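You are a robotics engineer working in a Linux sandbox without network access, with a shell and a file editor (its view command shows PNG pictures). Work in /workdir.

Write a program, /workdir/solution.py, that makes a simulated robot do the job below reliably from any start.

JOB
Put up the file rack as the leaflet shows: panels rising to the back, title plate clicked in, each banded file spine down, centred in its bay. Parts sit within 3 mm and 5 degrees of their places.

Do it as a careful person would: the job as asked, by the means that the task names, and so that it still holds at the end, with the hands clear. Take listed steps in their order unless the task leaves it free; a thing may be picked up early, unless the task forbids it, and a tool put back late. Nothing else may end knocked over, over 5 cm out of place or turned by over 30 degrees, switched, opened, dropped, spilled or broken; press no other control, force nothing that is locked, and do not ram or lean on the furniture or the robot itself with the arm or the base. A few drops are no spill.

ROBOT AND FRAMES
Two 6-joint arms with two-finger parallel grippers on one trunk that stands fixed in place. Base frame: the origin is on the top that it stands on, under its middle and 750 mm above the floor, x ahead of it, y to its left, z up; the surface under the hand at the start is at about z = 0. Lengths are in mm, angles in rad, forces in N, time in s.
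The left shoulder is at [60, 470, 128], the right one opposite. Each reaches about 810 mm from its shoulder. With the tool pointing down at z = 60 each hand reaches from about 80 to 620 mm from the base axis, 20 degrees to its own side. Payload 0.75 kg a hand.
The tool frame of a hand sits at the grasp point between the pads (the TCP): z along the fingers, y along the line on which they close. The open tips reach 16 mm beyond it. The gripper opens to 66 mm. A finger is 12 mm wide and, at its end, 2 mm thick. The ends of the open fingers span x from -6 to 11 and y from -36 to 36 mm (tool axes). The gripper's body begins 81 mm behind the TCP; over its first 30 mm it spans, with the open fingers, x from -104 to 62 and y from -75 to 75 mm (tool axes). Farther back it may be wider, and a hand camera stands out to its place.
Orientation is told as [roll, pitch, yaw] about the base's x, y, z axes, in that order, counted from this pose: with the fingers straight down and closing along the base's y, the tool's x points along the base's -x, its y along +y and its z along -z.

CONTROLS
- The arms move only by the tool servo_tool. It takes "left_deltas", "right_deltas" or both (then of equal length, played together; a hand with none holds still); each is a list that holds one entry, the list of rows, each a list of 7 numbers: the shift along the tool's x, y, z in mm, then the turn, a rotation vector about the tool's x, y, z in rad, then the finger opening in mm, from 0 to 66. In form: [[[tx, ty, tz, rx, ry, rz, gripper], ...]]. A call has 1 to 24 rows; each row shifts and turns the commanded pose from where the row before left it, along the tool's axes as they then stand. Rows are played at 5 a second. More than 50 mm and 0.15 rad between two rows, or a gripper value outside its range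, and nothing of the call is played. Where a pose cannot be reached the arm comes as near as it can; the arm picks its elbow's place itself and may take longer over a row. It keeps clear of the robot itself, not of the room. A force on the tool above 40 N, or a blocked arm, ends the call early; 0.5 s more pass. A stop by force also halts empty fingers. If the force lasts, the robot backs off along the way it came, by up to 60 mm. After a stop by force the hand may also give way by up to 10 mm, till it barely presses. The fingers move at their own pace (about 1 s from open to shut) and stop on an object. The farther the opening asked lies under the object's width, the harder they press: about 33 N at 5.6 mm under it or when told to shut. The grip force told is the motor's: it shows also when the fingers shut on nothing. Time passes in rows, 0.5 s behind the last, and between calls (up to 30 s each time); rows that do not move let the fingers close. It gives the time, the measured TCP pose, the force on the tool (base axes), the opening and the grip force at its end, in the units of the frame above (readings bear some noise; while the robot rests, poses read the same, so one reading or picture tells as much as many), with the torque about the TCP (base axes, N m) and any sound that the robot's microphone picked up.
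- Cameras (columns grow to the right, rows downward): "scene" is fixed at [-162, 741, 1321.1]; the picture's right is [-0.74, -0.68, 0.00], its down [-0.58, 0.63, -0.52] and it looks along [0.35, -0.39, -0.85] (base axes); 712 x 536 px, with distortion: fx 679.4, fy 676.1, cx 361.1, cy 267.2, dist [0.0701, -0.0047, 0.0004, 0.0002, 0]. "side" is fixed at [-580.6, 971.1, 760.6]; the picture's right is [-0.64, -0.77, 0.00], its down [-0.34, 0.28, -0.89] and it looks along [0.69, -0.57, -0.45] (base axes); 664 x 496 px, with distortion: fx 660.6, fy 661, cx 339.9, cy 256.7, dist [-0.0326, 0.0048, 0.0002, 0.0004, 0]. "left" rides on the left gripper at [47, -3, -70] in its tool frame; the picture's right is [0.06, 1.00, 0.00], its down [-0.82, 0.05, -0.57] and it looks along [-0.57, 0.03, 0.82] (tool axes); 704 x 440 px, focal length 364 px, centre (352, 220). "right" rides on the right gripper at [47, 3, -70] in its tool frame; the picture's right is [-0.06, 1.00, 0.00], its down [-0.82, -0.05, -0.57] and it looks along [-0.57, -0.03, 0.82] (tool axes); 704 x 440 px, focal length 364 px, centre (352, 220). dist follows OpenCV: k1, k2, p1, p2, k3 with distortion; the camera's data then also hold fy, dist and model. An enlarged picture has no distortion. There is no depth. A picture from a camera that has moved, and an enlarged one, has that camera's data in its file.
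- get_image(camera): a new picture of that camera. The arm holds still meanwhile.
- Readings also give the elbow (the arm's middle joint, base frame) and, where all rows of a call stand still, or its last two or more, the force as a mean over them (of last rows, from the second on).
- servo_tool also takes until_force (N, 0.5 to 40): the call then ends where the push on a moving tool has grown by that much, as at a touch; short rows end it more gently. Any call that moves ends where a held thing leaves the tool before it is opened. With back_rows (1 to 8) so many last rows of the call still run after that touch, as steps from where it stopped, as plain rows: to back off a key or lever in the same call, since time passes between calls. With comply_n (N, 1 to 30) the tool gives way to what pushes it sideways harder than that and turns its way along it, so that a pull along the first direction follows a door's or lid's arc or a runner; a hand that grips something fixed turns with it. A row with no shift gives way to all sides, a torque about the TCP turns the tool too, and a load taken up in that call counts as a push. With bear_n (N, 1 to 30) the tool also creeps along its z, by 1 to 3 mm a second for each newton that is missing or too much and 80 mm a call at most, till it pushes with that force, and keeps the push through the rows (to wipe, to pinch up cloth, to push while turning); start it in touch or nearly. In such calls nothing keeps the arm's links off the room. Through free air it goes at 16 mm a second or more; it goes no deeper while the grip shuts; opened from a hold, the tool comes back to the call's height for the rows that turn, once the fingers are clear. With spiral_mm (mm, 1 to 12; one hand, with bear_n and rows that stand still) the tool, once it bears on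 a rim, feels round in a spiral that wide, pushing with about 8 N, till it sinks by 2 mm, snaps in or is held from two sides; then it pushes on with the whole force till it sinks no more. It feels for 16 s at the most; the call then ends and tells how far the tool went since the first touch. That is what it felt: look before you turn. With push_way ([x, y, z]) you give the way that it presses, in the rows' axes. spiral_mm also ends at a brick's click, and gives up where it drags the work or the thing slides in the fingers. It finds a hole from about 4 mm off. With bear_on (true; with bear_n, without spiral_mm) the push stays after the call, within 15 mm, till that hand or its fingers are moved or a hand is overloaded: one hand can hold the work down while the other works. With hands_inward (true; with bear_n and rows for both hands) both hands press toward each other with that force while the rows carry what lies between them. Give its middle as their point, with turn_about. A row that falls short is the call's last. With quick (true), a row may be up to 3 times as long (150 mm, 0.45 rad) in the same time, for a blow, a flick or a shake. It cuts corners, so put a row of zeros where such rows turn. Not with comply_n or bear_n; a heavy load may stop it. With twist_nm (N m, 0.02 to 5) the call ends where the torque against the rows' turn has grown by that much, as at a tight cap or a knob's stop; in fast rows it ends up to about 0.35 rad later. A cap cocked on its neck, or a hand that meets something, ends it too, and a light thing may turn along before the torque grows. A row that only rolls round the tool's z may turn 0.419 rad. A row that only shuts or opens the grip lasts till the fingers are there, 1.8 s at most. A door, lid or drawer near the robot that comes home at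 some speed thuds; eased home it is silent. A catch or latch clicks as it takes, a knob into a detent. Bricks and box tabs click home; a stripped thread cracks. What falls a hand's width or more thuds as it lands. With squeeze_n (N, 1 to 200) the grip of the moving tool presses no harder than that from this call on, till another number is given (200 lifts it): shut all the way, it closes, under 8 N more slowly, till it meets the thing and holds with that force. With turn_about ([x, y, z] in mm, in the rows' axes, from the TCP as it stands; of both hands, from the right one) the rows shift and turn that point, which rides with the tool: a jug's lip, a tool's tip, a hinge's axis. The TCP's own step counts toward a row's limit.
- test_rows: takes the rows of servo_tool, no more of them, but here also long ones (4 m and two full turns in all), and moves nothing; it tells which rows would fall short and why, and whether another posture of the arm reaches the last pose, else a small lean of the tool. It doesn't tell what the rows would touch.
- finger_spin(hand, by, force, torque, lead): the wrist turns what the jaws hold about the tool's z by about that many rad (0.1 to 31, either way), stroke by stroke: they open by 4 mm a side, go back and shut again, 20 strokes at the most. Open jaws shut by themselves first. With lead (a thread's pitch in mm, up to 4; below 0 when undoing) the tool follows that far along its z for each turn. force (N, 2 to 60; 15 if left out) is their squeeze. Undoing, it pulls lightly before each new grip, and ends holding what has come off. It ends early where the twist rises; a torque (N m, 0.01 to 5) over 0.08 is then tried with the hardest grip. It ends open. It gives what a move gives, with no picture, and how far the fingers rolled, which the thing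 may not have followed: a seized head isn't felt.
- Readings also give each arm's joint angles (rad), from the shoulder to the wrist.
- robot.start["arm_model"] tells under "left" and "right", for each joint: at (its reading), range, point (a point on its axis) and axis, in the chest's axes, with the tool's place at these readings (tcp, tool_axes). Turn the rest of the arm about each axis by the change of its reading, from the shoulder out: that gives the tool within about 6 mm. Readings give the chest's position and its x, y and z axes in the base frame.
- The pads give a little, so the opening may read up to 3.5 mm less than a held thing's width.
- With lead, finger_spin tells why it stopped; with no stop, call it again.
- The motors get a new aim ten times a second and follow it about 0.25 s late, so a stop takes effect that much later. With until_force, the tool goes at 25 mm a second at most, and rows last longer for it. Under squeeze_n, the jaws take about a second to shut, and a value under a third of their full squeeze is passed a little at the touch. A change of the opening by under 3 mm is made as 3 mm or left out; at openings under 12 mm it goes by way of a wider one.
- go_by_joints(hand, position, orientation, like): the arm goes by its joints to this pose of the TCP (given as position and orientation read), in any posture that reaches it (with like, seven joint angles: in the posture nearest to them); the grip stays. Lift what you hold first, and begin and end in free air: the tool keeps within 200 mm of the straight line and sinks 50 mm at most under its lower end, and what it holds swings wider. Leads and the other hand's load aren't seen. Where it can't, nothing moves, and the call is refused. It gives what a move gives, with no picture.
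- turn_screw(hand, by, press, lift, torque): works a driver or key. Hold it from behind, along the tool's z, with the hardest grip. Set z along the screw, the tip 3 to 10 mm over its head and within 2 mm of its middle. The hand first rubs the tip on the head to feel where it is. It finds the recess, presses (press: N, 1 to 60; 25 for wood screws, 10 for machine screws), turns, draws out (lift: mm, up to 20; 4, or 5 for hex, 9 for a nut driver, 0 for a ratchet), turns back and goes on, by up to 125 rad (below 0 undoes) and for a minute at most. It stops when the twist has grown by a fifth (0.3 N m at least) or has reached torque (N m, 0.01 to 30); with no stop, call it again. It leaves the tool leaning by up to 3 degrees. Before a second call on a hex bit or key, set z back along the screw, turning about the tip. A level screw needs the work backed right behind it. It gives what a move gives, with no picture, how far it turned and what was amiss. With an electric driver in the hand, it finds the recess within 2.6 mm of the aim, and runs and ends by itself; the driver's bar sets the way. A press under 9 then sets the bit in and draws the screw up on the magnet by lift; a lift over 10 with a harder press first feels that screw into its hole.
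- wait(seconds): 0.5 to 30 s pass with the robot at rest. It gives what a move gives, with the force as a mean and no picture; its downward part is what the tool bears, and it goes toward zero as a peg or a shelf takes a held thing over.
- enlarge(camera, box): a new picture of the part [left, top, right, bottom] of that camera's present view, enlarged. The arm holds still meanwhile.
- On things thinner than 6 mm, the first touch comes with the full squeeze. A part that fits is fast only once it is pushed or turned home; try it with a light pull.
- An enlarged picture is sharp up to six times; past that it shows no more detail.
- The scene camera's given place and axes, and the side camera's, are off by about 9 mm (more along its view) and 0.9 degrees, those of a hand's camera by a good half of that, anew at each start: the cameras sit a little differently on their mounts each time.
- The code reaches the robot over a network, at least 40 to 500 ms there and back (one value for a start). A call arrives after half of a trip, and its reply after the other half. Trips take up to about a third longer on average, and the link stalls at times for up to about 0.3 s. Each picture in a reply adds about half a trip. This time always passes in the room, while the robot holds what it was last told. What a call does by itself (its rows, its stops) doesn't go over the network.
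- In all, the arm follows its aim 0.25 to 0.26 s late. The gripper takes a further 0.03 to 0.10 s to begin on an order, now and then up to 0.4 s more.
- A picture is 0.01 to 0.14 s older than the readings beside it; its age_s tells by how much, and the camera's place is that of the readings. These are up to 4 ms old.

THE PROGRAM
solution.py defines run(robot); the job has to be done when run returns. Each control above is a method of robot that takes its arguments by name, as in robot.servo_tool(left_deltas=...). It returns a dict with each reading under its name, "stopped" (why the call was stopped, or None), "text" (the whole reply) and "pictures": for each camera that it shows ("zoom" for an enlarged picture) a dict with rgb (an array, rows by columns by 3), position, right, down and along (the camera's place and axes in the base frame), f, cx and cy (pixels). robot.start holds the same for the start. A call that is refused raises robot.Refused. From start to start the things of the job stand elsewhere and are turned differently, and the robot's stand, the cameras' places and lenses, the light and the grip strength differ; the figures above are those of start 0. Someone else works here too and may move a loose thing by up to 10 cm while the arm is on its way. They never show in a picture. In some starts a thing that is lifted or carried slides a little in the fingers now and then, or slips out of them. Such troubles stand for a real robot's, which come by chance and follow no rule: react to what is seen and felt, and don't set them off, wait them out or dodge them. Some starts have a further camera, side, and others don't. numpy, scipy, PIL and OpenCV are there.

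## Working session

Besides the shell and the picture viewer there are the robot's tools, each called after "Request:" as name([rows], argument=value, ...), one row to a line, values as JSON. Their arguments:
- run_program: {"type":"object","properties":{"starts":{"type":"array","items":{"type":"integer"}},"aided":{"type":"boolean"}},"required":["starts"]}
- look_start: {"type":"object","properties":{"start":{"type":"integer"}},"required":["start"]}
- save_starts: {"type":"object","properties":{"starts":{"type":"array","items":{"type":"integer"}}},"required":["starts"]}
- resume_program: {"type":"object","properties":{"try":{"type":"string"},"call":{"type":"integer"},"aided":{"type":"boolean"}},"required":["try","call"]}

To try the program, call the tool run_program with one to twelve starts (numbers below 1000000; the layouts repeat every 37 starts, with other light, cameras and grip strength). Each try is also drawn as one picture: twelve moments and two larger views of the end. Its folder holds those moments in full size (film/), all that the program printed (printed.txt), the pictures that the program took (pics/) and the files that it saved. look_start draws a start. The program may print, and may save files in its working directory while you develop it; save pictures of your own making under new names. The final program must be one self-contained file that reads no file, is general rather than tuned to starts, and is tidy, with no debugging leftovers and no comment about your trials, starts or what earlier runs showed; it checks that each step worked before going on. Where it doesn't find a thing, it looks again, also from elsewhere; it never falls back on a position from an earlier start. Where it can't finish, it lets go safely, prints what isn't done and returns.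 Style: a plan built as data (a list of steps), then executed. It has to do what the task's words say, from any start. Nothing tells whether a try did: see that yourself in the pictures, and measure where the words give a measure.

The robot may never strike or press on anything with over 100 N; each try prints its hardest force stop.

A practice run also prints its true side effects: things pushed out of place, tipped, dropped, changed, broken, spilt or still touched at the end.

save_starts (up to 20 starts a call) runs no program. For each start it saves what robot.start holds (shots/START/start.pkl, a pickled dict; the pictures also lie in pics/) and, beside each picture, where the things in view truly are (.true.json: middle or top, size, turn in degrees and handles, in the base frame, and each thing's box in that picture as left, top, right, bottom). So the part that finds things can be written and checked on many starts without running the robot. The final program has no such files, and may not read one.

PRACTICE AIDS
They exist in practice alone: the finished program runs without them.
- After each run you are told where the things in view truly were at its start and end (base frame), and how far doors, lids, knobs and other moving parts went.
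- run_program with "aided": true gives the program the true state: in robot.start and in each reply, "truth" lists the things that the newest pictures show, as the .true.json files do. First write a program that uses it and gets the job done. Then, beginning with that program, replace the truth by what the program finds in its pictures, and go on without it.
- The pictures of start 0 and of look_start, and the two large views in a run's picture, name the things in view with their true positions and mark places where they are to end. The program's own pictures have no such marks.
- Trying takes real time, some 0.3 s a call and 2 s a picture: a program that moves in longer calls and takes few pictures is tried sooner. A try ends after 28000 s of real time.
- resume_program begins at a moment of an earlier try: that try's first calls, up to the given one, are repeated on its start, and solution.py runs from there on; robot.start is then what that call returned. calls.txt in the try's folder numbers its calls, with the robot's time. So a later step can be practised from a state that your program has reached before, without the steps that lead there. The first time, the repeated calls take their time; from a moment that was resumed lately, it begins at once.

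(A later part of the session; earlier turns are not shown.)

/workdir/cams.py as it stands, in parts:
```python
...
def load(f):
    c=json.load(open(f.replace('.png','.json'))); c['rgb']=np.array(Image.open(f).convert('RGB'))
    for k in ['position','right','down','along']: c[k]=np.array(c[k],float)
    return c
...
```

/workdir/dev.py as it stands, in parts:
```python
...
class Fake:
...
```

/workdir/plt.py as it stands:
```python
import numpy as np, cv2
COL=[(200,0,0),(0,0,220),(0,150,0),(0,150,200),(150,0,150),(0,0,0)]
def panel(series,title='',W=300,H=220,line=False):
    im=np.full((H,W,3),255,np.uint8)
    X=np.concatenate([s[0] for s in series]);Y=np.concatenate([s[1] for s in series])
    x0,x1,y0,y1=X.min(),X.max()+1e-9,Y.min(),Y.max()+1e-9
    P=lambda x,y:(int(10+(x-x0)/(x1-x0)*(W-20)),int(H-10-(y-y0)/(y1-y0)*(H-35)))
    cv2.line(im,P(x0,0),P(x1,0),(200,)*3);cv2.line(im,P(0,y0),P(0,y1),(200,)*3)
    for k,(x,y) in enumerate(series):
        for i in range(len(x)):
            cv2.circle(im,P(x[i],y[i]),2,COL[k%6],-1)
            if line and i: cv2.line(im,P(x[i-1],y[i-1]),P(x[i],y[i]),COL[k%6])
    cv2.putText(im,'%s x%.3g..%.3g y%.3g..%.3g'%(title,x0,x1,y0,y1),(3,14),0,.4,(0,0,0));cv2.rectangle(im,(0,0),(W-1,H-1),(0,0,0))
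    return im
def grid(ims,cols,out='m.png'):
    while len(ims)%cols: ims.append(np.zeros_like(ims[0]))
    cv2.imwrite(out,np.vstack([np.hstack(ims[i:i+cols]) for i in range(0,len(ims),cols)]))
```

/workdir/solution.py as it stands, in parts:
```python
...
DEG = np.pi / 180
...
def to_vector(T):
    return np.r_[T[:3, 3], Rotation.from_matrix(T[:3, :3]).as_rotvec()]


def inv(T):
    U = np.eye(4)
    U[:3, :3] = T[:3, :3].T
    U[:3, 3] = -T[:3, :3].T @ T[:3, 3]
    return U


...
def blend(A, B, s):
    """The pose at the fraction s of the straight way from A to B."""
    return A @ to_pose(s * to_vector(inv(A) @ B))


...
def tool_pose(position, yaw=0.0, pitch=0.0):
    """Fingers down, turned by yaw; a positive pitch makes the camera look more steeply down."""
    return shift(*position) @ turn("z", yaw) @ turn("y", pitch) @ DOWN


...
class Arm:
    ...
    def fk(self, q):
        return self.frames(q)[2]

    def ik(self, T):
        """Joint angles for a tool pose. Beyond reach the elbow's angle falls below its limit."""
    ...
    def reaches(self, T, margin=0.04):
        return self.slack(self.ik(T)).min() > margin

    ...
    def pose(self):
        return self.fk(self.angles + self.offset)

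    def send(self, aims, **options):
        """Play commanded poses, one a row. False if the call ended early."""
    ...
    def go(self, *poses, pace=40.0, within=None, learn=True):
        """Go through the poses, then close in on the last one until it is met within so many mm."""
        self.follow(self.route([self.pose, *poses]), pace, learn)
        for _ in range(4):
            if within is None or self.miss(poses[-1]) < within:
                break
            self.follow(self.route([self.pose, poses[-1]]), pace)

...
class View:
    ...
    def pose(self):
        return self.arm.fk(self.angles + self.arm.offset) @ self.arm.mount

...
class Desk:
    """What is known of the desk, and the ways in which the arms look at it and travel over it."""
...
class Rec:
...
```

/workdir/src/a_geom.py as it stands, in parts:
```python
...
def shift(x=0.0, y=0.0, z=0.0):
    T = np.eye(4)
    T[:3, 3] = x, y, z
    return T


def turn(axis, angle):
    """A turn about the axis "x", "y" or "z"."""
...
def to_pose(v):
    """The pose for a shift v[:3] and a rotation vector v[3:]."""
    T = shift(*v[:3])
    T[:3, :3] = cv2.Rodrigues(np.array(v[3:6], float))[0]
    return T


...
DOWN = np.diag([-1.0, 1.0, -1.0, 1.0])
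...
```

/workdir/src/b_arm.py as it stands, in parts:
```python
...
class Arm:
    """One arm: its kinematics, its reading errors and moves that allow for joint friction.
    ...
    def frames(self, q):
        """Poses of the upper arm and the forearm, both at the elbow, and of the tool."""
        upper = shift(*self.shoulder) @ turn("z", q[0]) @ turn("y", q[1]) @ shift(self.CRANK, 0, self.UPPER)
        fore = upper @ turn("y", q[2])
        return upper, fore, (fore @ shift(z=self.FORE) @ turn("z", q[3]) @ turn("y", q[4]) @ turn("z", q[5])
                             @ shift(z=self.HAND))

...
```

```bash
cd /workdir && cat > e6.py <<'E'
def run(robot):
    rb=Rec(robot); D=Desk(rb); L,R=D.left,D.right; LOG=[]; rng=np.random.default_rng(int(L.pose[0,3]*10))
    def raw(a,qs):
        aims=[]
        for q in qs:
            last,aim=(aims[-1] if aims else a.aim),a.fk(q); st=to_vector(inv(last)@aim); n=int(max(norm(st[:3])/30,norm(st[3:])/.1))+1
            aims+=[blend(last,aim,(k+1)/n) for k in range(n)]
        for k in range(0,len(aims),24):
            q0=a.angles.copy(); ok=a.send(aims[k:k+24]); LOG.append((a.side,a.ik(a.aim),a.angles.copy(),q0,ok,a.reply['time'],len(aims[k:k+24])))
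    def to(a,q): raw(a,np.linspace(a.ik(a.aim),q,int(abs(q-a.ik(a.aim)).max()/.1)+2)[1:])
    to(R,R.ik(tool_pose((260,-420,350),0,-.2)))
    for a,sg in((L,1),(R,-1)):
        P=[(260,420,350,0,10),(310,330,300,0,20),(420,60,300,-90,35),(300,560,330,0,10),(420,200,300,-90,10),(260,420,350,0,10),(380,30,330,-90,45),(200,200,480,-60,45),(120,60,300,-90,45),(430,300,300,0,45),(300,100,310,0,45),(260,420,350,0,10)]
        for x,y,z,yaw,lean in P:
            T=tool_pose((x,sg*y,z),sg*yaw*DEG,-lean*DEG)
            if not a.reaches(T,.1): print('skip',x,y); continue
            q=a.ik(T); to(a,q); s=rng.choice([-1,1],6)
            for k in (1,-1,1,-1):
                d=k*s*np.array([.012,.035,.035,.015,.018,.015]); raw(a,[q+d*.6,q+d*.9,q+d,q+d])
            for k in range(3):
                d=d*(1+.003/abs(d)); raw(a,[q+d,q+d])
    pickle.dump(LOG,open('id.pkl','wb'))
E
cat src/[a-x]*.py e6.py > solution.py
```

```text
(no output)
```

Request:
run_program(starts=[20,32], aided=true)

```text
start 20: the program ran to its end; ended at 339 s after 196 calls; force stops 0; side effects: none; picture: runs/015_start20/film.png
truly, at the start (base frame, mm): slotted rack base middle [320.0, 210.0, 14.0], turned -90.0 degrees; lowest rack panel middle [345.0, 486.0, 50.0], turned -90.0 degrees; low rack panel middle [345.0, 618.0, 60.0], turned -90.0 degrees; medium rack panel middle [345.0, 442.0, 70.0], turned -90.0 degrees; tall rack panel middle [345.0, 574.0, 80.0], turned -90.0 degrees; tallest rack panel middle [345.0, 536.0, 90.0], turned -90.0 degrees; blue banded file middle [374.0, -99.0, 126.0], turned -85.0 degrees; orange banded file middle [365.0, 9.0, 126.0], turned -85.0 degrees; purple banded file middle [379.0, -153.0, 126.0], turned -85.0 degrees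; yellow banded file middle [370.0, -45.0, 126.0], turned -85.0 degrees; title plate middle [220.0, 530.0, 25.0], turned -90.0 degrees; dusting cloth middle [333.0, -418.0, 83.0], its own corners [[461.0, -401.0, 75.0], [450.0, -387.0, 80.0], [452.0, -384.0, 86.0], [452.0, -410.0, 91.0]], 27% lying open; black-spined folder cover middle [411.0, -442.0, 63.0], turned to -0.0 degrees (shut 0.0, open 182.0); sky-blue folder cover middle [433.0, -441.0, 71.0], turned to -0.0 degrees (shut 0.0, open 182.0); video adapter box flap middle [319.0, -672.0, 118.0], turned to 0.0 degrees (shut 0.0, open 165.0); sky-blue folder middle [439.0, -428.0, 68.0], turned -98.0 degrees
truly, at the end (base frame, mm): slotted rack base middle [320.0, 210.0, 14.0], turned -90.0 degrees; lowest rack panel middle [345.0, 486.0, 50.0], turned -90.0 degrees; low rack panel middle [345.0, 618.0, 60.0], turned -90.0 degrees; medium rack panel middle [345.0, 442.0, 70.0], turned -90.0 degrees; tall rack panel middle [345.0, 574.0, 80.0], turned -90.0 degrees; tallest rack panel middle [345.0, 536.0, 90.0], turned -90.0 degrees; blue banded file middle [375.0, -98.0, 126.0], turned -85.0 degrees; orange banded file middle [365.0, 9.0, 126.0], turned -85.0 degrees; purple banded file middle [379.0, -153.0, 126.0], turned -85.0 degrees; yellow banded file middle [370.0, -45.0, 126.0], turned -85.0 degrees; title plate middle [220.0, 530.0, 25.0], turned -90.0 degrees; dusting cloth middle [333.0, -418.0, 83.0], its own corners [[461.0, -401.0, 75.0], [450.0, -387.0, 80.0], [452.0, -384.0, 86.0], [452.0, -410.0, 91.0]], 27% lying open; black-spined folder cover middle [411.0, -442.0, 63.0], turned to -0.0 degrees (shut 0.0, open 182.0); sky-blue folder cover middle [433.0, -441.0, 71.0], turned to -0.0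 degrees (shut 0.0, open 182.0); sky-blue folder middle [439.0, -428.0, 68.0], turned -98.0 degrees; black-spined folder middle [416.0, -429.0, 54.0], turned -98.0 degrees
truly, parts that move: black-spined folder cover turns from 0 (shut) to 182 (open) degrees: -0 at the start, -0 to -0 on the way, -0 at the end; sky-blue folder cover turns from 0 (shut) to 182 (open) degrees: -0 at the start, -0 to -0 on the way, -0 at the end; video adapter box flap turns from 0 (shut) to 165 (open) degrees: 0 at the start, 0 to 0 on the way, 0 at the end; network adapter box flap turns from 0 (shut) to 165 (open) degrees: 0 at the start, 0 to 0 on the way, 0 at the end

start 32: the program ran to its end; ended at 369 s after 194 calls; force stops 0; side effects: none; picture: runs/015_start32/film.png
truly, at the start (base frame, mm): slotted rack base middle [319.0, 223.0, 14.0], turned -89.0 degrees; lowest rack panel middle [345.0, 486.0, 50.0], turned -90.0 degrees; low rack panel middle [345.0, 618.0, 60.0], turned -90.0 degrees; medium rack panel middle [345.0, 442.0, 70.0], turned -90.0 degrees; tall rack panel middle [345.0, 574.0, 80.0], turned -90.0 degrees; tallest rack panel middle [345.0, 536.0, 90.0], turned -90.0 degrees; blue banded file middle [407.0, -154.0, 126.0], turned -84.0 degrees; orange banded file middle [395.0, -46.0, 126.0], turned -84.0 degrees; purple banded file middle [412.0, -208.0, 126.0], turned -84.0 degrees; yellow banded file middle [401.0, -100.0, 126.0], turned -84.0 degrees; title plate middle [220.0, 530.0, 25.0], turned -90.0 degrees; dusting cloth middle [333.0, -418.0, 83.0], its own corners [[461.0, -401.0, 75.0], [450.0, -387.0, 80.0], [452.0, -384.0, 86.0], [452.0, -410.0, 91.0]], 27% lying open; black-spined folder cover middle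 [411.0, -442.0, 63.0], turned to -0.0 degrees (shut 0.0, open 182.0); sky-blue folder cover middle [433.0, -441.0, 71.0], turned to -0.0 degrees (shut 0.0, open 182.0); video adapter box flap middle [319.0, -672.0, 118.0], turned to 0.0 degrees (shut 0.0, open 165.0); sky-blue folder middle [439.0, -428.0, 68.0], turned -98.0 degrees
truly, at the end (base frame, mm): slotted rack base middle [319.0, 223.0, 14.0], turned -89.0 degrees; lowest rack panel middle [345.0, 486.0, 50.0], turned -90.0 degrees; low rack panel middle [345.0, 618.0, 60.0], turned -90.0 degrees; medium rack panel middle [345.0, 442.0, 70.0], turned -90.0 degrees; tall rack panel middle [345.0, 574.0, 80.0], turned -90.0 degrees; tallest rack panel middle [345.0, 536.0, 90.0], turned -90.0 degrees; blue banded file middle [407.0, -154.0, 126.0], turned -84.0 degrees; orange banded file middle [395.0, -46.0, 126.0], turned -84.0 degrees; purple banded file middle [412.0, -208.0, 126.0], turned -84.0 degrees; yellow banded file middle [401.0, -100.0, 126.0], turned -84.0 degrees; title plate middle [220.0, 530.0, 25.0], turned -90.0 degrees; dusting cloth middle [333.0, -418.0, 83.0], its own corners [[461.0, -401.0, 75.0], [450.0, -387.0, 80.0], [452.0, -384.0, 86.0], [452.0, -410.0, 91.0]], 27% lying open; panel holder middle [315.0, 530.0, 10.0], turned -90.0 degrees; black-spined folder cover middle [411.0, -442.0, 63.0], turned to -0.0 degrees (shut 0.0, open 182.0); sky-blue folder cover middle [433.0, -441.0, 71.0], turned to -0.0 degrees (shut 0.0, open 182.0); sky-blue folder middle [439.0, -428.0, 68.0], turned -98.0 degrees
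truly, parts that move: black-spined folder cover turns from 0 (shut) to 182 (open) degrees: -0 at the start, -0 to -0 on the way, -0 at the end; sky-blue folder cover turns from 0 (shut) to 182 (open) degrees: -0 at the start, -0 to -0 on the way, -0 at the end; video adapter box flap turns from 0 (shut) to 165 (open) degrees: 0 at the start, 0 to 0 on the way, 0 at the end; network adapter box flap turns from 0 (shut) to 165 (open) degrees: 0 at the start, 0 to 0 on the way, 0 at the end; gift box lid turns from 0 (shut) to 170 (open) degrees: -0 at the start, -0 to -0 on the way, -0 at the end
```

```bash
cd /workdir && cat > t.py <<'E'
from dev import *
np.set_printoptions(precision=1,formatter={'float':lambda v:'%5.1f'%v})
for d,side in (('015_start20','left'),('015_start32','right')):
    Lg=[x for x in pickle.load(open(f'runs/{d}/id.pkl','rb')) if x[0]==side]; print(d,side,all(x[4] for x in Lg))
    i=0; G=[]
    while i<len(Lg)-6:
        if [x[6] for x in Lg[i+4:i+7]]==[2,2,2] and Lg[i+3][6]>2: G.append(Lg[i:i+7]); i+=7
        else: i+=1
    for g in G:
        lag=np.array([x[2]-x[1] for x in g])*1e3; s=np.sign(g[3][1]-g[2][1])
        w=(lag[0]+lag[2]-lag[1]-lag[3])/4*s; c=lag[:4].mean(0); inc=np.diff(lag[3:],axis=0)
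        print('q %5.2f %4.2f'%tuple(g[0][2][1:3]),'w',w,'c',c,'inc q1',inc[:,1],'q2',inc[:,2],'q0',inc[:,0])
E
python3 t.py
```

```text
015_start20 left True
q -0.50 1.68 w [ -0.1   9.2   9.7   0.7   2.7   0.5] c [  1.5  -4.5   6.3  -1.2  -3.2  -0.3] inc q1 [ -2.4  -0.3   2.8] q2 [  0.9  -3.7  -0.9] q0 [ -3.7   4.3   0.5]
q -0.38 1.75 w [  2.2  12.3   8.6   2.8   4.2   2.3] c [ -6.6   1.5   0.6   4.9   1.4  -5.8] inc q1 [  1.0  -1.8  -1.8] q2 [ -0.8   1.2   3.4] q0 [ -3.1   2.1  -3.3]
q  0.46 0.87 w [  2.8  21.6   4.3   3.6   5.5   1.0] c [ -2.8  18.5  -6.6   9.9   5.4  -2.4] inc q1 [ -6.2   1.8   1.6] q2 [ -0.8  -7.1   3.2] q0 [  3.0  -2.2  -0.2]
q -0.41 1.66 w [  2.3  14.1  10.8   2.0   5.4   2.3] c [ 17.1  -1.8   9.9 -14.7  -0.9  11.5] inc q1 [  0.3  -2.5   0.1] q2 [ -0.2   1.9   0.4] q0 [ -3.0  -3.1   4.9]
q  0.34 0.95 w [  2.4  17.7   7.8  -0.9   3.2   1.3] c [ -4.3  12.5  -3.0   5.2   2.2  -2.1] inc q1 [  0.8   2.5  -2.9] q2 [ -1.5  -7.4   2.3] q0 [  2.6  -0.4  -1.5]
q -0.51 1.69 w [ -0.5  11.2   7.9   2.0   5.0   4.2] c [ -2.0  -6.0   8.9  -1.0  -3.6  -1.0] inc q1 [ -1.7  -0.8   2.0] q2 [ -0.7   0.3  -4.1] q0 [ -4.1  -2.3   0.5]
q  0.34 1.03 w [  2.2  18.2   7.6   0.2   1.5   3.5] c [ -5.4  15.3  -2.5  14.0   1.5  -2.0] inc q1 [  3.1  -2.7   1.2] q2 [  0.2   2.6   0.1] q0 [  1.3  -2.3   0.7]
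q -0.39 1.26 w [ -1.0   9.9   6.2   0.6   4.3   5.3] c [-30.9   1.9   6.9  31.2  -0.6 -17.8] inc q1 [ -0.8   2.3  -2.5] q2 [  0.7  -1.8   2.4] q0 [  2.5  -3.7  -1.6]
q -0.24 1.79 w [  0.5  13.7   6.6   3.3   5.1  -0.7] c [-10.7  13.6   3.0  22.9  -1.7 -11.7] inc q1 [ -1.1  -3.6  -0.9] q2 [  1.0   3.0   2.5] q0 [ -0.0  -0.6  -1.9]
q -0.26 1.76 w [  2.4  14.0   6.9   0.8   5.0   2.5] c [ -9.4   7.5   2.9   9.0   4.9 -13.8] inc q1 [  2.3  -0.5  -0.4] q2 [  1.9  -2.9  -0.9] q0 [  0.6   0.7  -0.6]
q  0.09 1.41 w [  2.7  16.1   6.7   3.1   4.7   3.5] c [ -8.5  21.6  -5.1   7.6   7.9  -2.6] inc q1 [ -3.0   2.7   1.0] q2 [  2.1  -0.3  -3.8] q0 [  1.3  -1.5   0.9]
q -0.55 1.63 w [  1.6   9.1   9.8   1.7   3.3   3.3] c [-10.8  -4.1   6.6  -0.1  -2.5 -11.5] inc q1 [ -1.0   1.2  -1.9] q2 [  2.9  -0.7   0.0] q0 [ -3.4   2.1  -3.3]
015_start32 right True
q -0.55 1.62 w [  3.6   9.2   8.8   1.7   4.7  -0.3] c [  5.9   0.5  -0.2  -4.9   1.4   3.5] inc q1 [  4.6  -2.6  -3.1] q2 [ -0.6   4.4  -1.0] q0 [ -1.8  -0.9  -0.9]
q -0.38 1.80 w [  2.4  12.7   7.4   1.6   2.2  -0.0] c [  8.0   6.5   0.9  -9.6   3.0   7.1] inc q1 [  1.3   1.7  -6.2] q2 [ -4.1   0.8   1.8] q0 [  0.9   0.9  -1.3]
q  0.43 0.87 w [  3.3  17.4   3.0   2.9   7.3   3.7] c [  2.5  25.2 -11.3 -12.3   6.7   5.6] inc q1 [  0.3   3.0  -0.6] q2 [ -1.5  -7.2   2.2] q0 [ -2.6   2.6  -0.6]
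q -0.36 1.65 w [  1.0  12.4   5.2   1.3   6.0   1.5] c [ -7.8   5.0   0.5   7.0   1.9  -3.2] inc q1 [  0.3   2.5  -7.3] q2 [  0.7  -3.5   2.9] q0 [  3.3   3.2   0.3]
q  0.31 0.89 w [  1.5  17.2   7.5   2.5   3.0   1.0] c [  1.6  20.3 -10.4  -6.8   9.4  -0.1] inc q1 [  4.7  -1.5   3.4] q2 [ -1.9   1.1   1.7] q0 [  2.8  -1.7  -1.3]
q -0.54 1.67 w [ -1.0  10.2   5.8   2.0   4.7   5.2] c [  3.6   5.2  -5.3  -0.9   3.6   0.0] inc q1 [  2.1   2.3  -2.1] q2 [  0.7  -3.0   0.9] q0 [ -2.0   4.1  -6.2]
q  0.34 1.04 w [  2.6  20.3   1.7   0.2   2.6   0.8] c [  1.8  21.1  -7.1 -12.0  10.3   2.3] inc q1 [ -1.9   2.0  -3.0] q2 [ -3.6   2.8   2.3] q0 [  0.4  -0.5   2.5]
q -0.38 1.25 w [  2.5  11.1   5.8   2.6   3.7   1.8] c [ 17.0   6.5   1.6 -17.7   3.8   3.8] inc q1 [  0.1  -1.7  -1.6] q2 [  1.5  -0.9   0.1] q0 [  2.5   2.0  -6.7]
q -0.24 1.80 w [  2.8  13.0   3.9   1.6   7.1   2.8] c [  6.3  12.8   3.1 -18.5   5.0   9.2] inc q1 [  0.3   0.9   2.1] q2 [ -0.6  -0.2  -2.9] q0 [ -0.6   2.3   1.1]
q -0.25 1.81 w [  2.8  15.8   9.4   1.3   7.2   1.5] c [  1.3  10.2  -3.2  -3.5   9.5  -2.7] inc q1 [ -3.1   0.4   2.6] q2 [  2.3  -0.7  -2.0] q0 [ -2.8   1.5  -1.3]
q  0.08 1.36 w [  1.6  17.9   2.2   1.6  -1.0  -0.3] c [  4.6  13.5   4.8  -5.5   6.9  -1.1] inc q1 [ -1.6   5.3  -2.4] q2 [ -0.8  -2.9   2.5] q0 [  0.7  -0.5   0.4]
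q -0.50 1.68 w [  0.1   8.5   7.4   1.2   3.4   2.7] c [  4.3  -1.7   2.7  -3.5   1.0   5.5] inc q1 [  3.8  -5.5   0.8] q2 [ -3.1   1.3   2.0] q0 [  3.2  -2.4   1.0]
```

```bash
cd /workdir && cat > t5.py <<'E'
from dev import *
np.set_printoptions(precision=2,formatter={'float':lambda v:'%6.2f'%v})
SEQ=[]
for d in ('015_start20','015_start32'):
  for side in ('left','right'):
    a=Arm(Fake(20),side); S=[]; last=None
    for _,cmd,q,q0,ok,t,n in [x for x in pickle.load(open(f'runs/{d}/id.pkl','rb')) if x[0]==side]:
        way=np.sign(cmd-(q0 if last is None else last)); mv=abs(cmd-(q0 if last is None else last)); last=cmd; T=a.fk(cmd); C=shift(400,0,300)
        H=np.array([a.ik(C@to_pose(e)@inv(C)@T)-cmd for e in np.diag([1e-2]*3+[1e-5]*3)]).T/1e-2*1e3   # mrad per mm, mrad
        up,fo,to=a.frames(cmd); r=np.array([np.cos(cmd[0]),np.sin(cmd[0]),0]); W=to[:3,3]-200*to[:3,2]
        e,w,tt=[(p-a.shoulder)@r/300 for p in (up[:3,3],W,to[:3,3])]
        ax4=(fo@turn('z',cmd[3]))[:3,1]; ax3=fo[:3,2]; g=np.cross(to[:3,2],[0,0,-1])
        G=np.eye(6); p=(T[:3,3]-C[:3,3])/1e3; G[:3,3:]=np.array([[0,-p[2],p[1]],[p[2],0,-p[0]],[-p[1],p[0],0]])
        S.append((H,G,way,mv,(q-cmd)*1e3,e,w,tt,g@ax3,g@ax4,n))
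    SEQ.append(S)
def run(S,sr,st,sn,verbose=0):
    nf=4; N=6+6*2*nf; x=np.zeros(N); P=np.diag(np.r_[[1.]*6,[100.]*(N-6)]); ll=0; I=[]
    for H,G,way,mv,y,e,w,t,g3,g4,n in S:
        P[:6,:6]+=G@np.diag([st**2]*3+[sr**2]*3)@G.T
        F=[[0,0,0,0],[1,e,w,t-w],[1,0,w-e,t-w],[0,g3,0,0],[0,g4,0,0],[0,0,0,0]]; Fw=[[1,0,0,0],[1,e,w,t-w],[1,0,w-e,t-w],[1,0,0,0],[1,abs(g4),0,0],[1,0,0,0]]
        A=np.zeros((6,N)); A[:,:6]=H
        for j in range(6): A[j,6+8*j:10+8*j]=F[j]; A[j,10+8*j:14+8*j]=-way[j]*np.array(Fw[j])
        Rn=np.where((mv<.06)&(n>4)&(mv.max()>.1),100,sn**2); Sg=A@P@A.T+np.diag(Rn); r=y-A@x; K=P@A.T@np.linalg.inv(Sg); x=x+K@r; P=P-K@A@P
        ll+=r@np.linalg.solve(Sg,r)+np.linalg.slogdet(Sg)[1]; I.append(np.r_[r,n])
    if verbose:
        I=np.array(I)[20:]; print('inc',I[I[:,6]==2,:6].std(0),'rev',I[(I[:,6]>2)&(I[:,6]<7),:6].std(0),'long',I[I[:,6]>6,:6].std(0),'E',x[:6]); 
        for j in range(6): print('   ',j,x[6+8*j:14+8*j])
    return ll
r=minimize(lambda p:sum(run(S,*np.exp(p[:2]),np.exp(p[2:])) for S in SEQ),np.log([1,.2,1,1,1,1,1,1]),method='L-BFGS-B',options=dict(maxiter=20)); p=np.exp(r.x); print(p)
for S in SEQ[::3]: run(S,p[0],p[1],p[2:],1)
pickle.dump(SEQ,open('seq.pkl','wb'))
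E
python3 t5.py
```

```text
[  2.13   0.38   0.87   1.16   1.30   1.25   1.46   1.70]
inc [  2.49   2.03   2.89   3.24   3.44   3.54] rev [  3.18   2.75   5.04   4.62   3.63   4.08] long [  5.73   2.32   6.50   5.64   3.77   7.14] E [ -1.18  -1.30   3.01   0.72 -11.83   0.66]
    0 [  0.00   0.00   0.00   0.00   1.90   0.00   0.00   0.00]
    1 [ -2.48   2.48  14.39   4.74   6.53   0.29   8.24  -0.07]
    2 [  6.59   0.00   0.33   1.05   8.37   0.00  -0.05  -2.85]
    3 [  0.00  10.05   0.00   0.00   1.51   0.00   0.00   0.00]
    4 [  0.00   1.71   0.00   0.00   4.00   0.06   0.00   0.00]
    5 [  0.00   0.00   0.00   0.00   2.49   0.00   0.00   0.00]
inc [  2.55   2.61   2.36   3.20   2.80   2.87] rev [  3.37   3.44   5.14   3.64   5.08   4.12] long [  9.37   5.36   5.63   7.29   5.46   9.12] E [  1.91  -1.42   4.76   1.05 -14.34  -5.52]
    0 [  0.00   0.00   0.00   0.00   2.23   0.00   0.00   0.00]
    1 [ -2.26   4.57  13.16  10.92   3.41  -1.51  10.33   3.51]
    2 [  2.15   0.00   5.92  -1.09   6.54   0.00   0.36  -3.09]
    3 [  0.00   9.16   0.00   0.00   1.61   0.00   0.00   0.00]
    4 [  0.00   3.64   0.00   0.00   2.96   1.53   0.00   0.00]
    5 [  0.00   0.00   0.00   0.00   1.83   0.00   0.00   0.00]
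```

```bash
cd /workdir && cat > e6.py <<'E'
def run(robot):
    rb=Rec(robot); D=Desk(rb); L=D.left; L.go(tool_pose((300,400,400),0,-.3)); q=L.ik(L.aim); s=np.array([1,1,-1,1,1,1.]); LOG=[]
    q=q+s*.04; L.send([L.fk(q)]*2)
    for k in range(70):
        n=(1,1,6,1)[k//20]; d=0 if k>=60 else .008
        L.send([L.fk(q+s*d*(i+1)/n) for i in range(n)]); q=q+s*d; LOG.append((q,L.angles.copy(),{a:b for a,b in L.reply.items() if a.startswith('left')}))
    pickle.dump(LOG,open('id.pkl','wb'))
E
cat src/[a-x]*.py e6.py > solution.py
```

```text
(no output)
```

Request:
run_program(starts=[2], aided=true)

```text
start 2: the program ran to its end; ended at 83 s after 72 calls; force stops 0; side effects: none; picture: runs/016_start2/film.png
truly, at the start (base frame, mm): slotted rack base middle [320.0, 210.0, 14.0], turned -90.0 degrees; lowest rack panel middle [345.0, 486.0, 50.0], turned -90.0 degrees; low rack panel middle [345.0, 618.0, 60.0], turned -90.0 degrees; medium rack panel middle [345.0, 442.0, 70.0], turned -90.0 degrees; tall rack panel middle [345.0, 574.0, 80.0], turned -90.0 degrees; tallest rack panel middle [345.0, 536.0, 90.0], turned -90.0 degrees; blue banded file middle [381.0, -107.0, 126.0], turned -86.0 degrees; orange banded file middle [374.0, 1.0, 126.0], turned -86.0 degrees; purple banded file middle [385.0, -161.0, 126.0], turned -86.0 degrees; yellow banded file middle [378.0, -53.0, 126.0], turned -86.0 degrees; title plate middle [220.0, 530.0, 25.0], turned -90.0 degrees; dusting cloth middle [333.0, -418.0, 83.0], its own corners [[461.0, -401.0, 75.0], [450.0, -387.0, 80.0], [452.0, -384.0, 86.0], [452.0, -410.0, 91.0]], 27% lying open; black-spined folder cover middle [411.0, -442.0, 63.0], turned to -0.0 degrees (shut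 0.0, open 182.0); sky-blue folder cover middle [433.0, -441.0, 71.0], turned to -0.0 degrees (shut 0.0, open 182.0); video adapter box flap middle [319.0, -672.0, 118.0], turned to 0.0 degrees (shut 0.0, open 165.0); sky-blue folder middle [439.0, -428.0, 68.0], turned -98.0 degrees
truly, at the end (base frame, mm): slotted rack base middle [320.0, 210.0, 14.0], turned -90.0 degrees; lowest rack panel middle [345.0, 486.0, 50.0], turned -90.0 degrees; low rack panel middle [345.0, 618.0, 60.0], turned -90.0 degrees; medium rack panel middle [345.0, 442.0, 70.0], turned -90.0 degrees; tall rack panel middle [345.0, 574.0, 80.0], turned -90.0 degrees; tallest rack panel middle [345.0, 536.0, 90.0], turned -90.0 degrees; blue banded file middle [381.0, -107.0, 126.0], turned -86.0 degrees; orange banded file middle [374.0, 1.0, 126.0], turned -86.0 degrees; purple banded file middle [385.0, -161.0, 126.0], turned -86.0 degrees; yellow banded file middle [378.0, -53.0, 126.0], turned -86.0 degrees; title plate middle [220.0, 530.0, 25.0], turned -90.0 degrees; dusting cloth middle [333.0, -418.0, 83.0], its own corners [[461.0, -401.0, 75.0], [450.0, -387.0, 80.0], [452.0, -384.0, 86.0], [452.0, -410.0, 91.0]], 27% lying open; black-spined folder cover middle [411.0, -442.0, 63.0], turned to -0.0 degrees (shut 0.0, open 182.0); sky-blue folder cover middle [433.0, -441.0, 71.0], turned to -0.0 degrees (shut 0.0, open 182.0); video adapter box flap middle [319.0, -672.0, 118.0], turned to 0.0 degrees (shut 0.0, open 165.0); sky-blue folder middle [439.0, -428.0, 68.0], turned -98.0 degrees
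truly, parts that move: black-spined folder cover turns from 0 (shut) to 182 (open) degrees: -0 at the start, -0 to -0 on the way, -0 at the end; sky-blue folder cover turns from 0 (shut) to 182 (open) degrees: -0 at the start, -0 to -0 on the way, -0 at the end; video adapter box flap turns from 0 (shut) to 165 (open) degrees: 0 at the start, 0 to 0 on the way, 0 at the end
```

```bash
cd /workdir && cat > t.py <<'E'
from dev import *
Lg=pickle.load(open('runs/016_start2/id.pkl','rb')); a=Arm(Fake(2),'left')
lag=np.array([to_vector(inv(a.fk(c))@a.fk(q)) for c,q,r in Lg])*[1,1,1,1e3,1e3,1e3]
lq=np.array([q-c for c,q,r in Lg])*1e3
n=np.array([Rotation.from_matrix(a.fk(q)[:3,:3].T@Rotation.from_euler('xyz',r['left_orientation']).as_matrix()@DOWN[:3,:3]).as_rotvec() for c,q,r in Lg])*1e3
d=np.diff(lag,axis=0); dq=np.diff(lq,axis=0)
for sl in (slice(1,19),slice(21,39),slice(41,59),slice(61,69)): print(d[sl].std(0),dq[sl].std(0),n[sl].std(0))
print('ac',np.array([np.corrcoef(d[:57,k],d[1:58,k])[0,1] for k in range(6)]))
for sh in (0,1): print(np.corrcoef(d[:58].T,n[sh:58+sh].T)[6:,:6])
print(np.corrcoef(d[:58].T))
from plt import panel
grid([panel([(np.arange(70),lag[:,k])],str(k),line=True) for k in range(6)]+[panel([(np.arange(70),lq[:,k])],'q%d'%k,line=True) for k in range(6)],6)
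E
python3 t.py
```

```text
[0.43 0.36 0.55 3.07 3.87 2.58] [3.58 3.38 4.21 3.86 4.14 2.9 ] [0.89 1.01 0.62]
[0.34 0.7  0.58 3.25 5.11 3.36] [3.82 3.69 4.12 3.86 4.24 3.74] [0.9  0.91 0.8 ]
[0.49 0.68 0.66 1.84 2.9  2.37] [2.75 1.65 1.93 2.35 1.25 2.55] [0.63 0.7  0.98]
[0.05 0.03 0.04 0.04 0.29 0.11] [0.07 0.12 0.15 0.05 0.18 0.  ] [0.1  0.51 0.22]
ac [-0.05 -0.14  0.17 -0.44 -0.16 -0.49]
[[ 0.12 -0.29 -0.2  -0.07 -0.28 -0.06]
 [ 0.11  0.04  0.06  0.21  0.12  0.2 ]
 [ 0.12  0.16 -0.18 -0.23  0.04  0.28]]
[[ 0.12  0.07  0.08  0.1  -0.05 -0.05]
 [ 0.    0.04 -0.22 -0.21 -0.2  -0.13]
 [ 0.43  0.27 -0.21  0.24 -0.12 -0.3 ]]
[[ 1.   -0.02 -0.4   0.28 -0.36 -0.06]
 [-0.02  1.    0.04  0.06  0.25 -0.36]
 [-0.4   0.04  1.    0.03  0.21  0.09]
 [ 0.28  0.06  0.03  1.   -0.07 -0.23]
 [-0.36  0.25  0.21 -0.07  1.    0.06]
 [-0.06 -0.36  0.09 -0.23  0.06  1.  ]]
```

View /workdir/m.png

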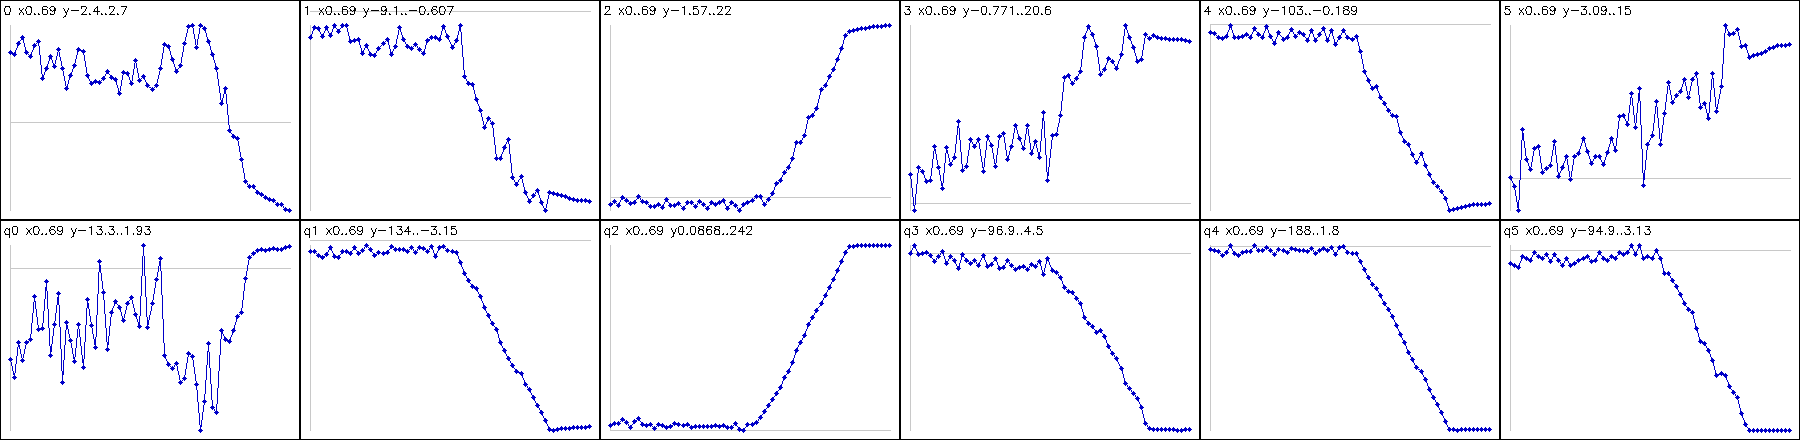

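```bash
cd /workdir && cat > t6.py <<'E'
from dev import *
np.set_printoptions(precision=2,formatter={'float':lambda v:'%6.2f'%v})
SEQ=pickle.load(open('seq.pkl','rb'))
def run(S,p,verbose=0):
    sr,st,lr,lt,wr,wt,sn,mj=p
    x=np.r_[np.zeros(6),-2,17,7,3,1,9,2, 2,5,9.5,6.8,1.6,3.7,2.1]; N=len(x); P=np.diag(np.r_[[1.]*6,4,3,3,4,3,2,2, .5,2,2,1.5,.6,1,.6]**2); ll=0; I=[]
    for H,G,way,mv,y,e,w,t,g3,g4,n in S:
        L=min(mv.max(),1.5); P[:6,:6]+=G@np.diag([st**2+lt**2*L]*3+[sr**2+lr**2*L]*3)@G.T
        for j in (6,9): P[j,j]+=mj**2*L
        A=np.zeros((6,N)); A[:,:6]=H; A[1,6:9]=1,w,t-w; A[2,9:11]=1,w-e; A[3,11]=g3; A[4,12]=g4
        A[0,13]=1; A[1,14:16]=1,w; A[2,16]=A[3,17]=A[4,18]=A[5,19]=1; A[:,13:]*=-way[:,None]
        Rn=np.diag(np.where((mv<.06)&(n>4)&(mv.max()>.1),100,sn**2))+H@G@np.diag([wt**2]*3+[wr**2]*3)@G.T@H.T
        Sg=A@P@A.T+Rn; r=y-A@x; K=P@A.T@np.linalg.inv(Sg); x=x+K@r; P=P-K@A@P
        ll+=r@np.linalg.solve(Sg,r)+np.linalg.slogdet(Sg)[1]; I.append(np.r_[np.linalg.solve(H@G,r),n])
    if verbose:
        I=np.array(I)[10:]; print('inc',I[I[:,6]==2,:6].std(0),'rev',I[(I[:,6]>2)&(I[:,6]<7),:6].std(0),'long',I[I[:,6]>6,:6].std(0),'\n',x)
    return ll
r=minimize(lambda p:sum(run(S,np.exp(p)) for S in SEQ),np.log([1,.2,1,1,1,.3,1,1]),method='L-BFGS-B',options=dict(maxiter=30)); p=np.exp(r.x); print(p)
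for S in SEQ: run(S,p,1)
E
python3 t6.py
```

```text
[  0.62   0.18   0.71   0.42   1.86   0.31   0.98   1.02]
inc [  0.43   0.40   1.21   4.18   3.43   2.14] rev [  0.45   0.47   0.66   2.86   2.61   2.56] long [  0.87   0.67   1.36   5.25   2.59   3.53] 
 [ -1.05  -1.51   5.31  -2.73 -13.41   0.66  -3.90  16.66   5.04   7.23   0.58   9.65   2.68   1.83   6.21   8.61   7.63   1.58   3.78   2.36]
inc [  0.38   0.43   0.53   2.16   1.76   2.39] rev [  0.56   0.57   0.89   3.41   2.69   2.38] long [  1.13   0.93   1.11   4.32   2.17   3.33] 
 [  1.39   0.31   2.69  -1.18 -12.65  -0.71  -2.20  15.99   7.68   4.49   1.47   8.41   2.75   2.35   6.69   8.77   6.89   1.97   2.90   2.70]
inc [  0.37   0.45   0.75   2.65   2.68   2.68] rev [  0.74   0.58   0.87   2.88   2.66   2.58] long [  1.12   1.09   1.26   4.75   2.96   2.23] 
 [  1.14  -1.29   5.85  -0.67 -13.26   3.38  -5.24  17.30   5.40   7.11   0.67  10.10   1.38   2.38   7.37   8.44   6.88   1.95   3.21   2.46]
inc [  0.36   0.52   0.94   2.32   3.12   2.19] rev [  0.62   0.69   0.87   3.33   2.52   2.53] long [  0.90   1.41   1.26   4.06   3.18   2.19] 
 [  0.76  -1.08   5.16   0.78 -13.80  -3.42  -4.56  17.14   4.94   7.22   1.31   8.24   2.61   2.28   6.20   8.41   6.12   1.54   3.32   1.79]
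```

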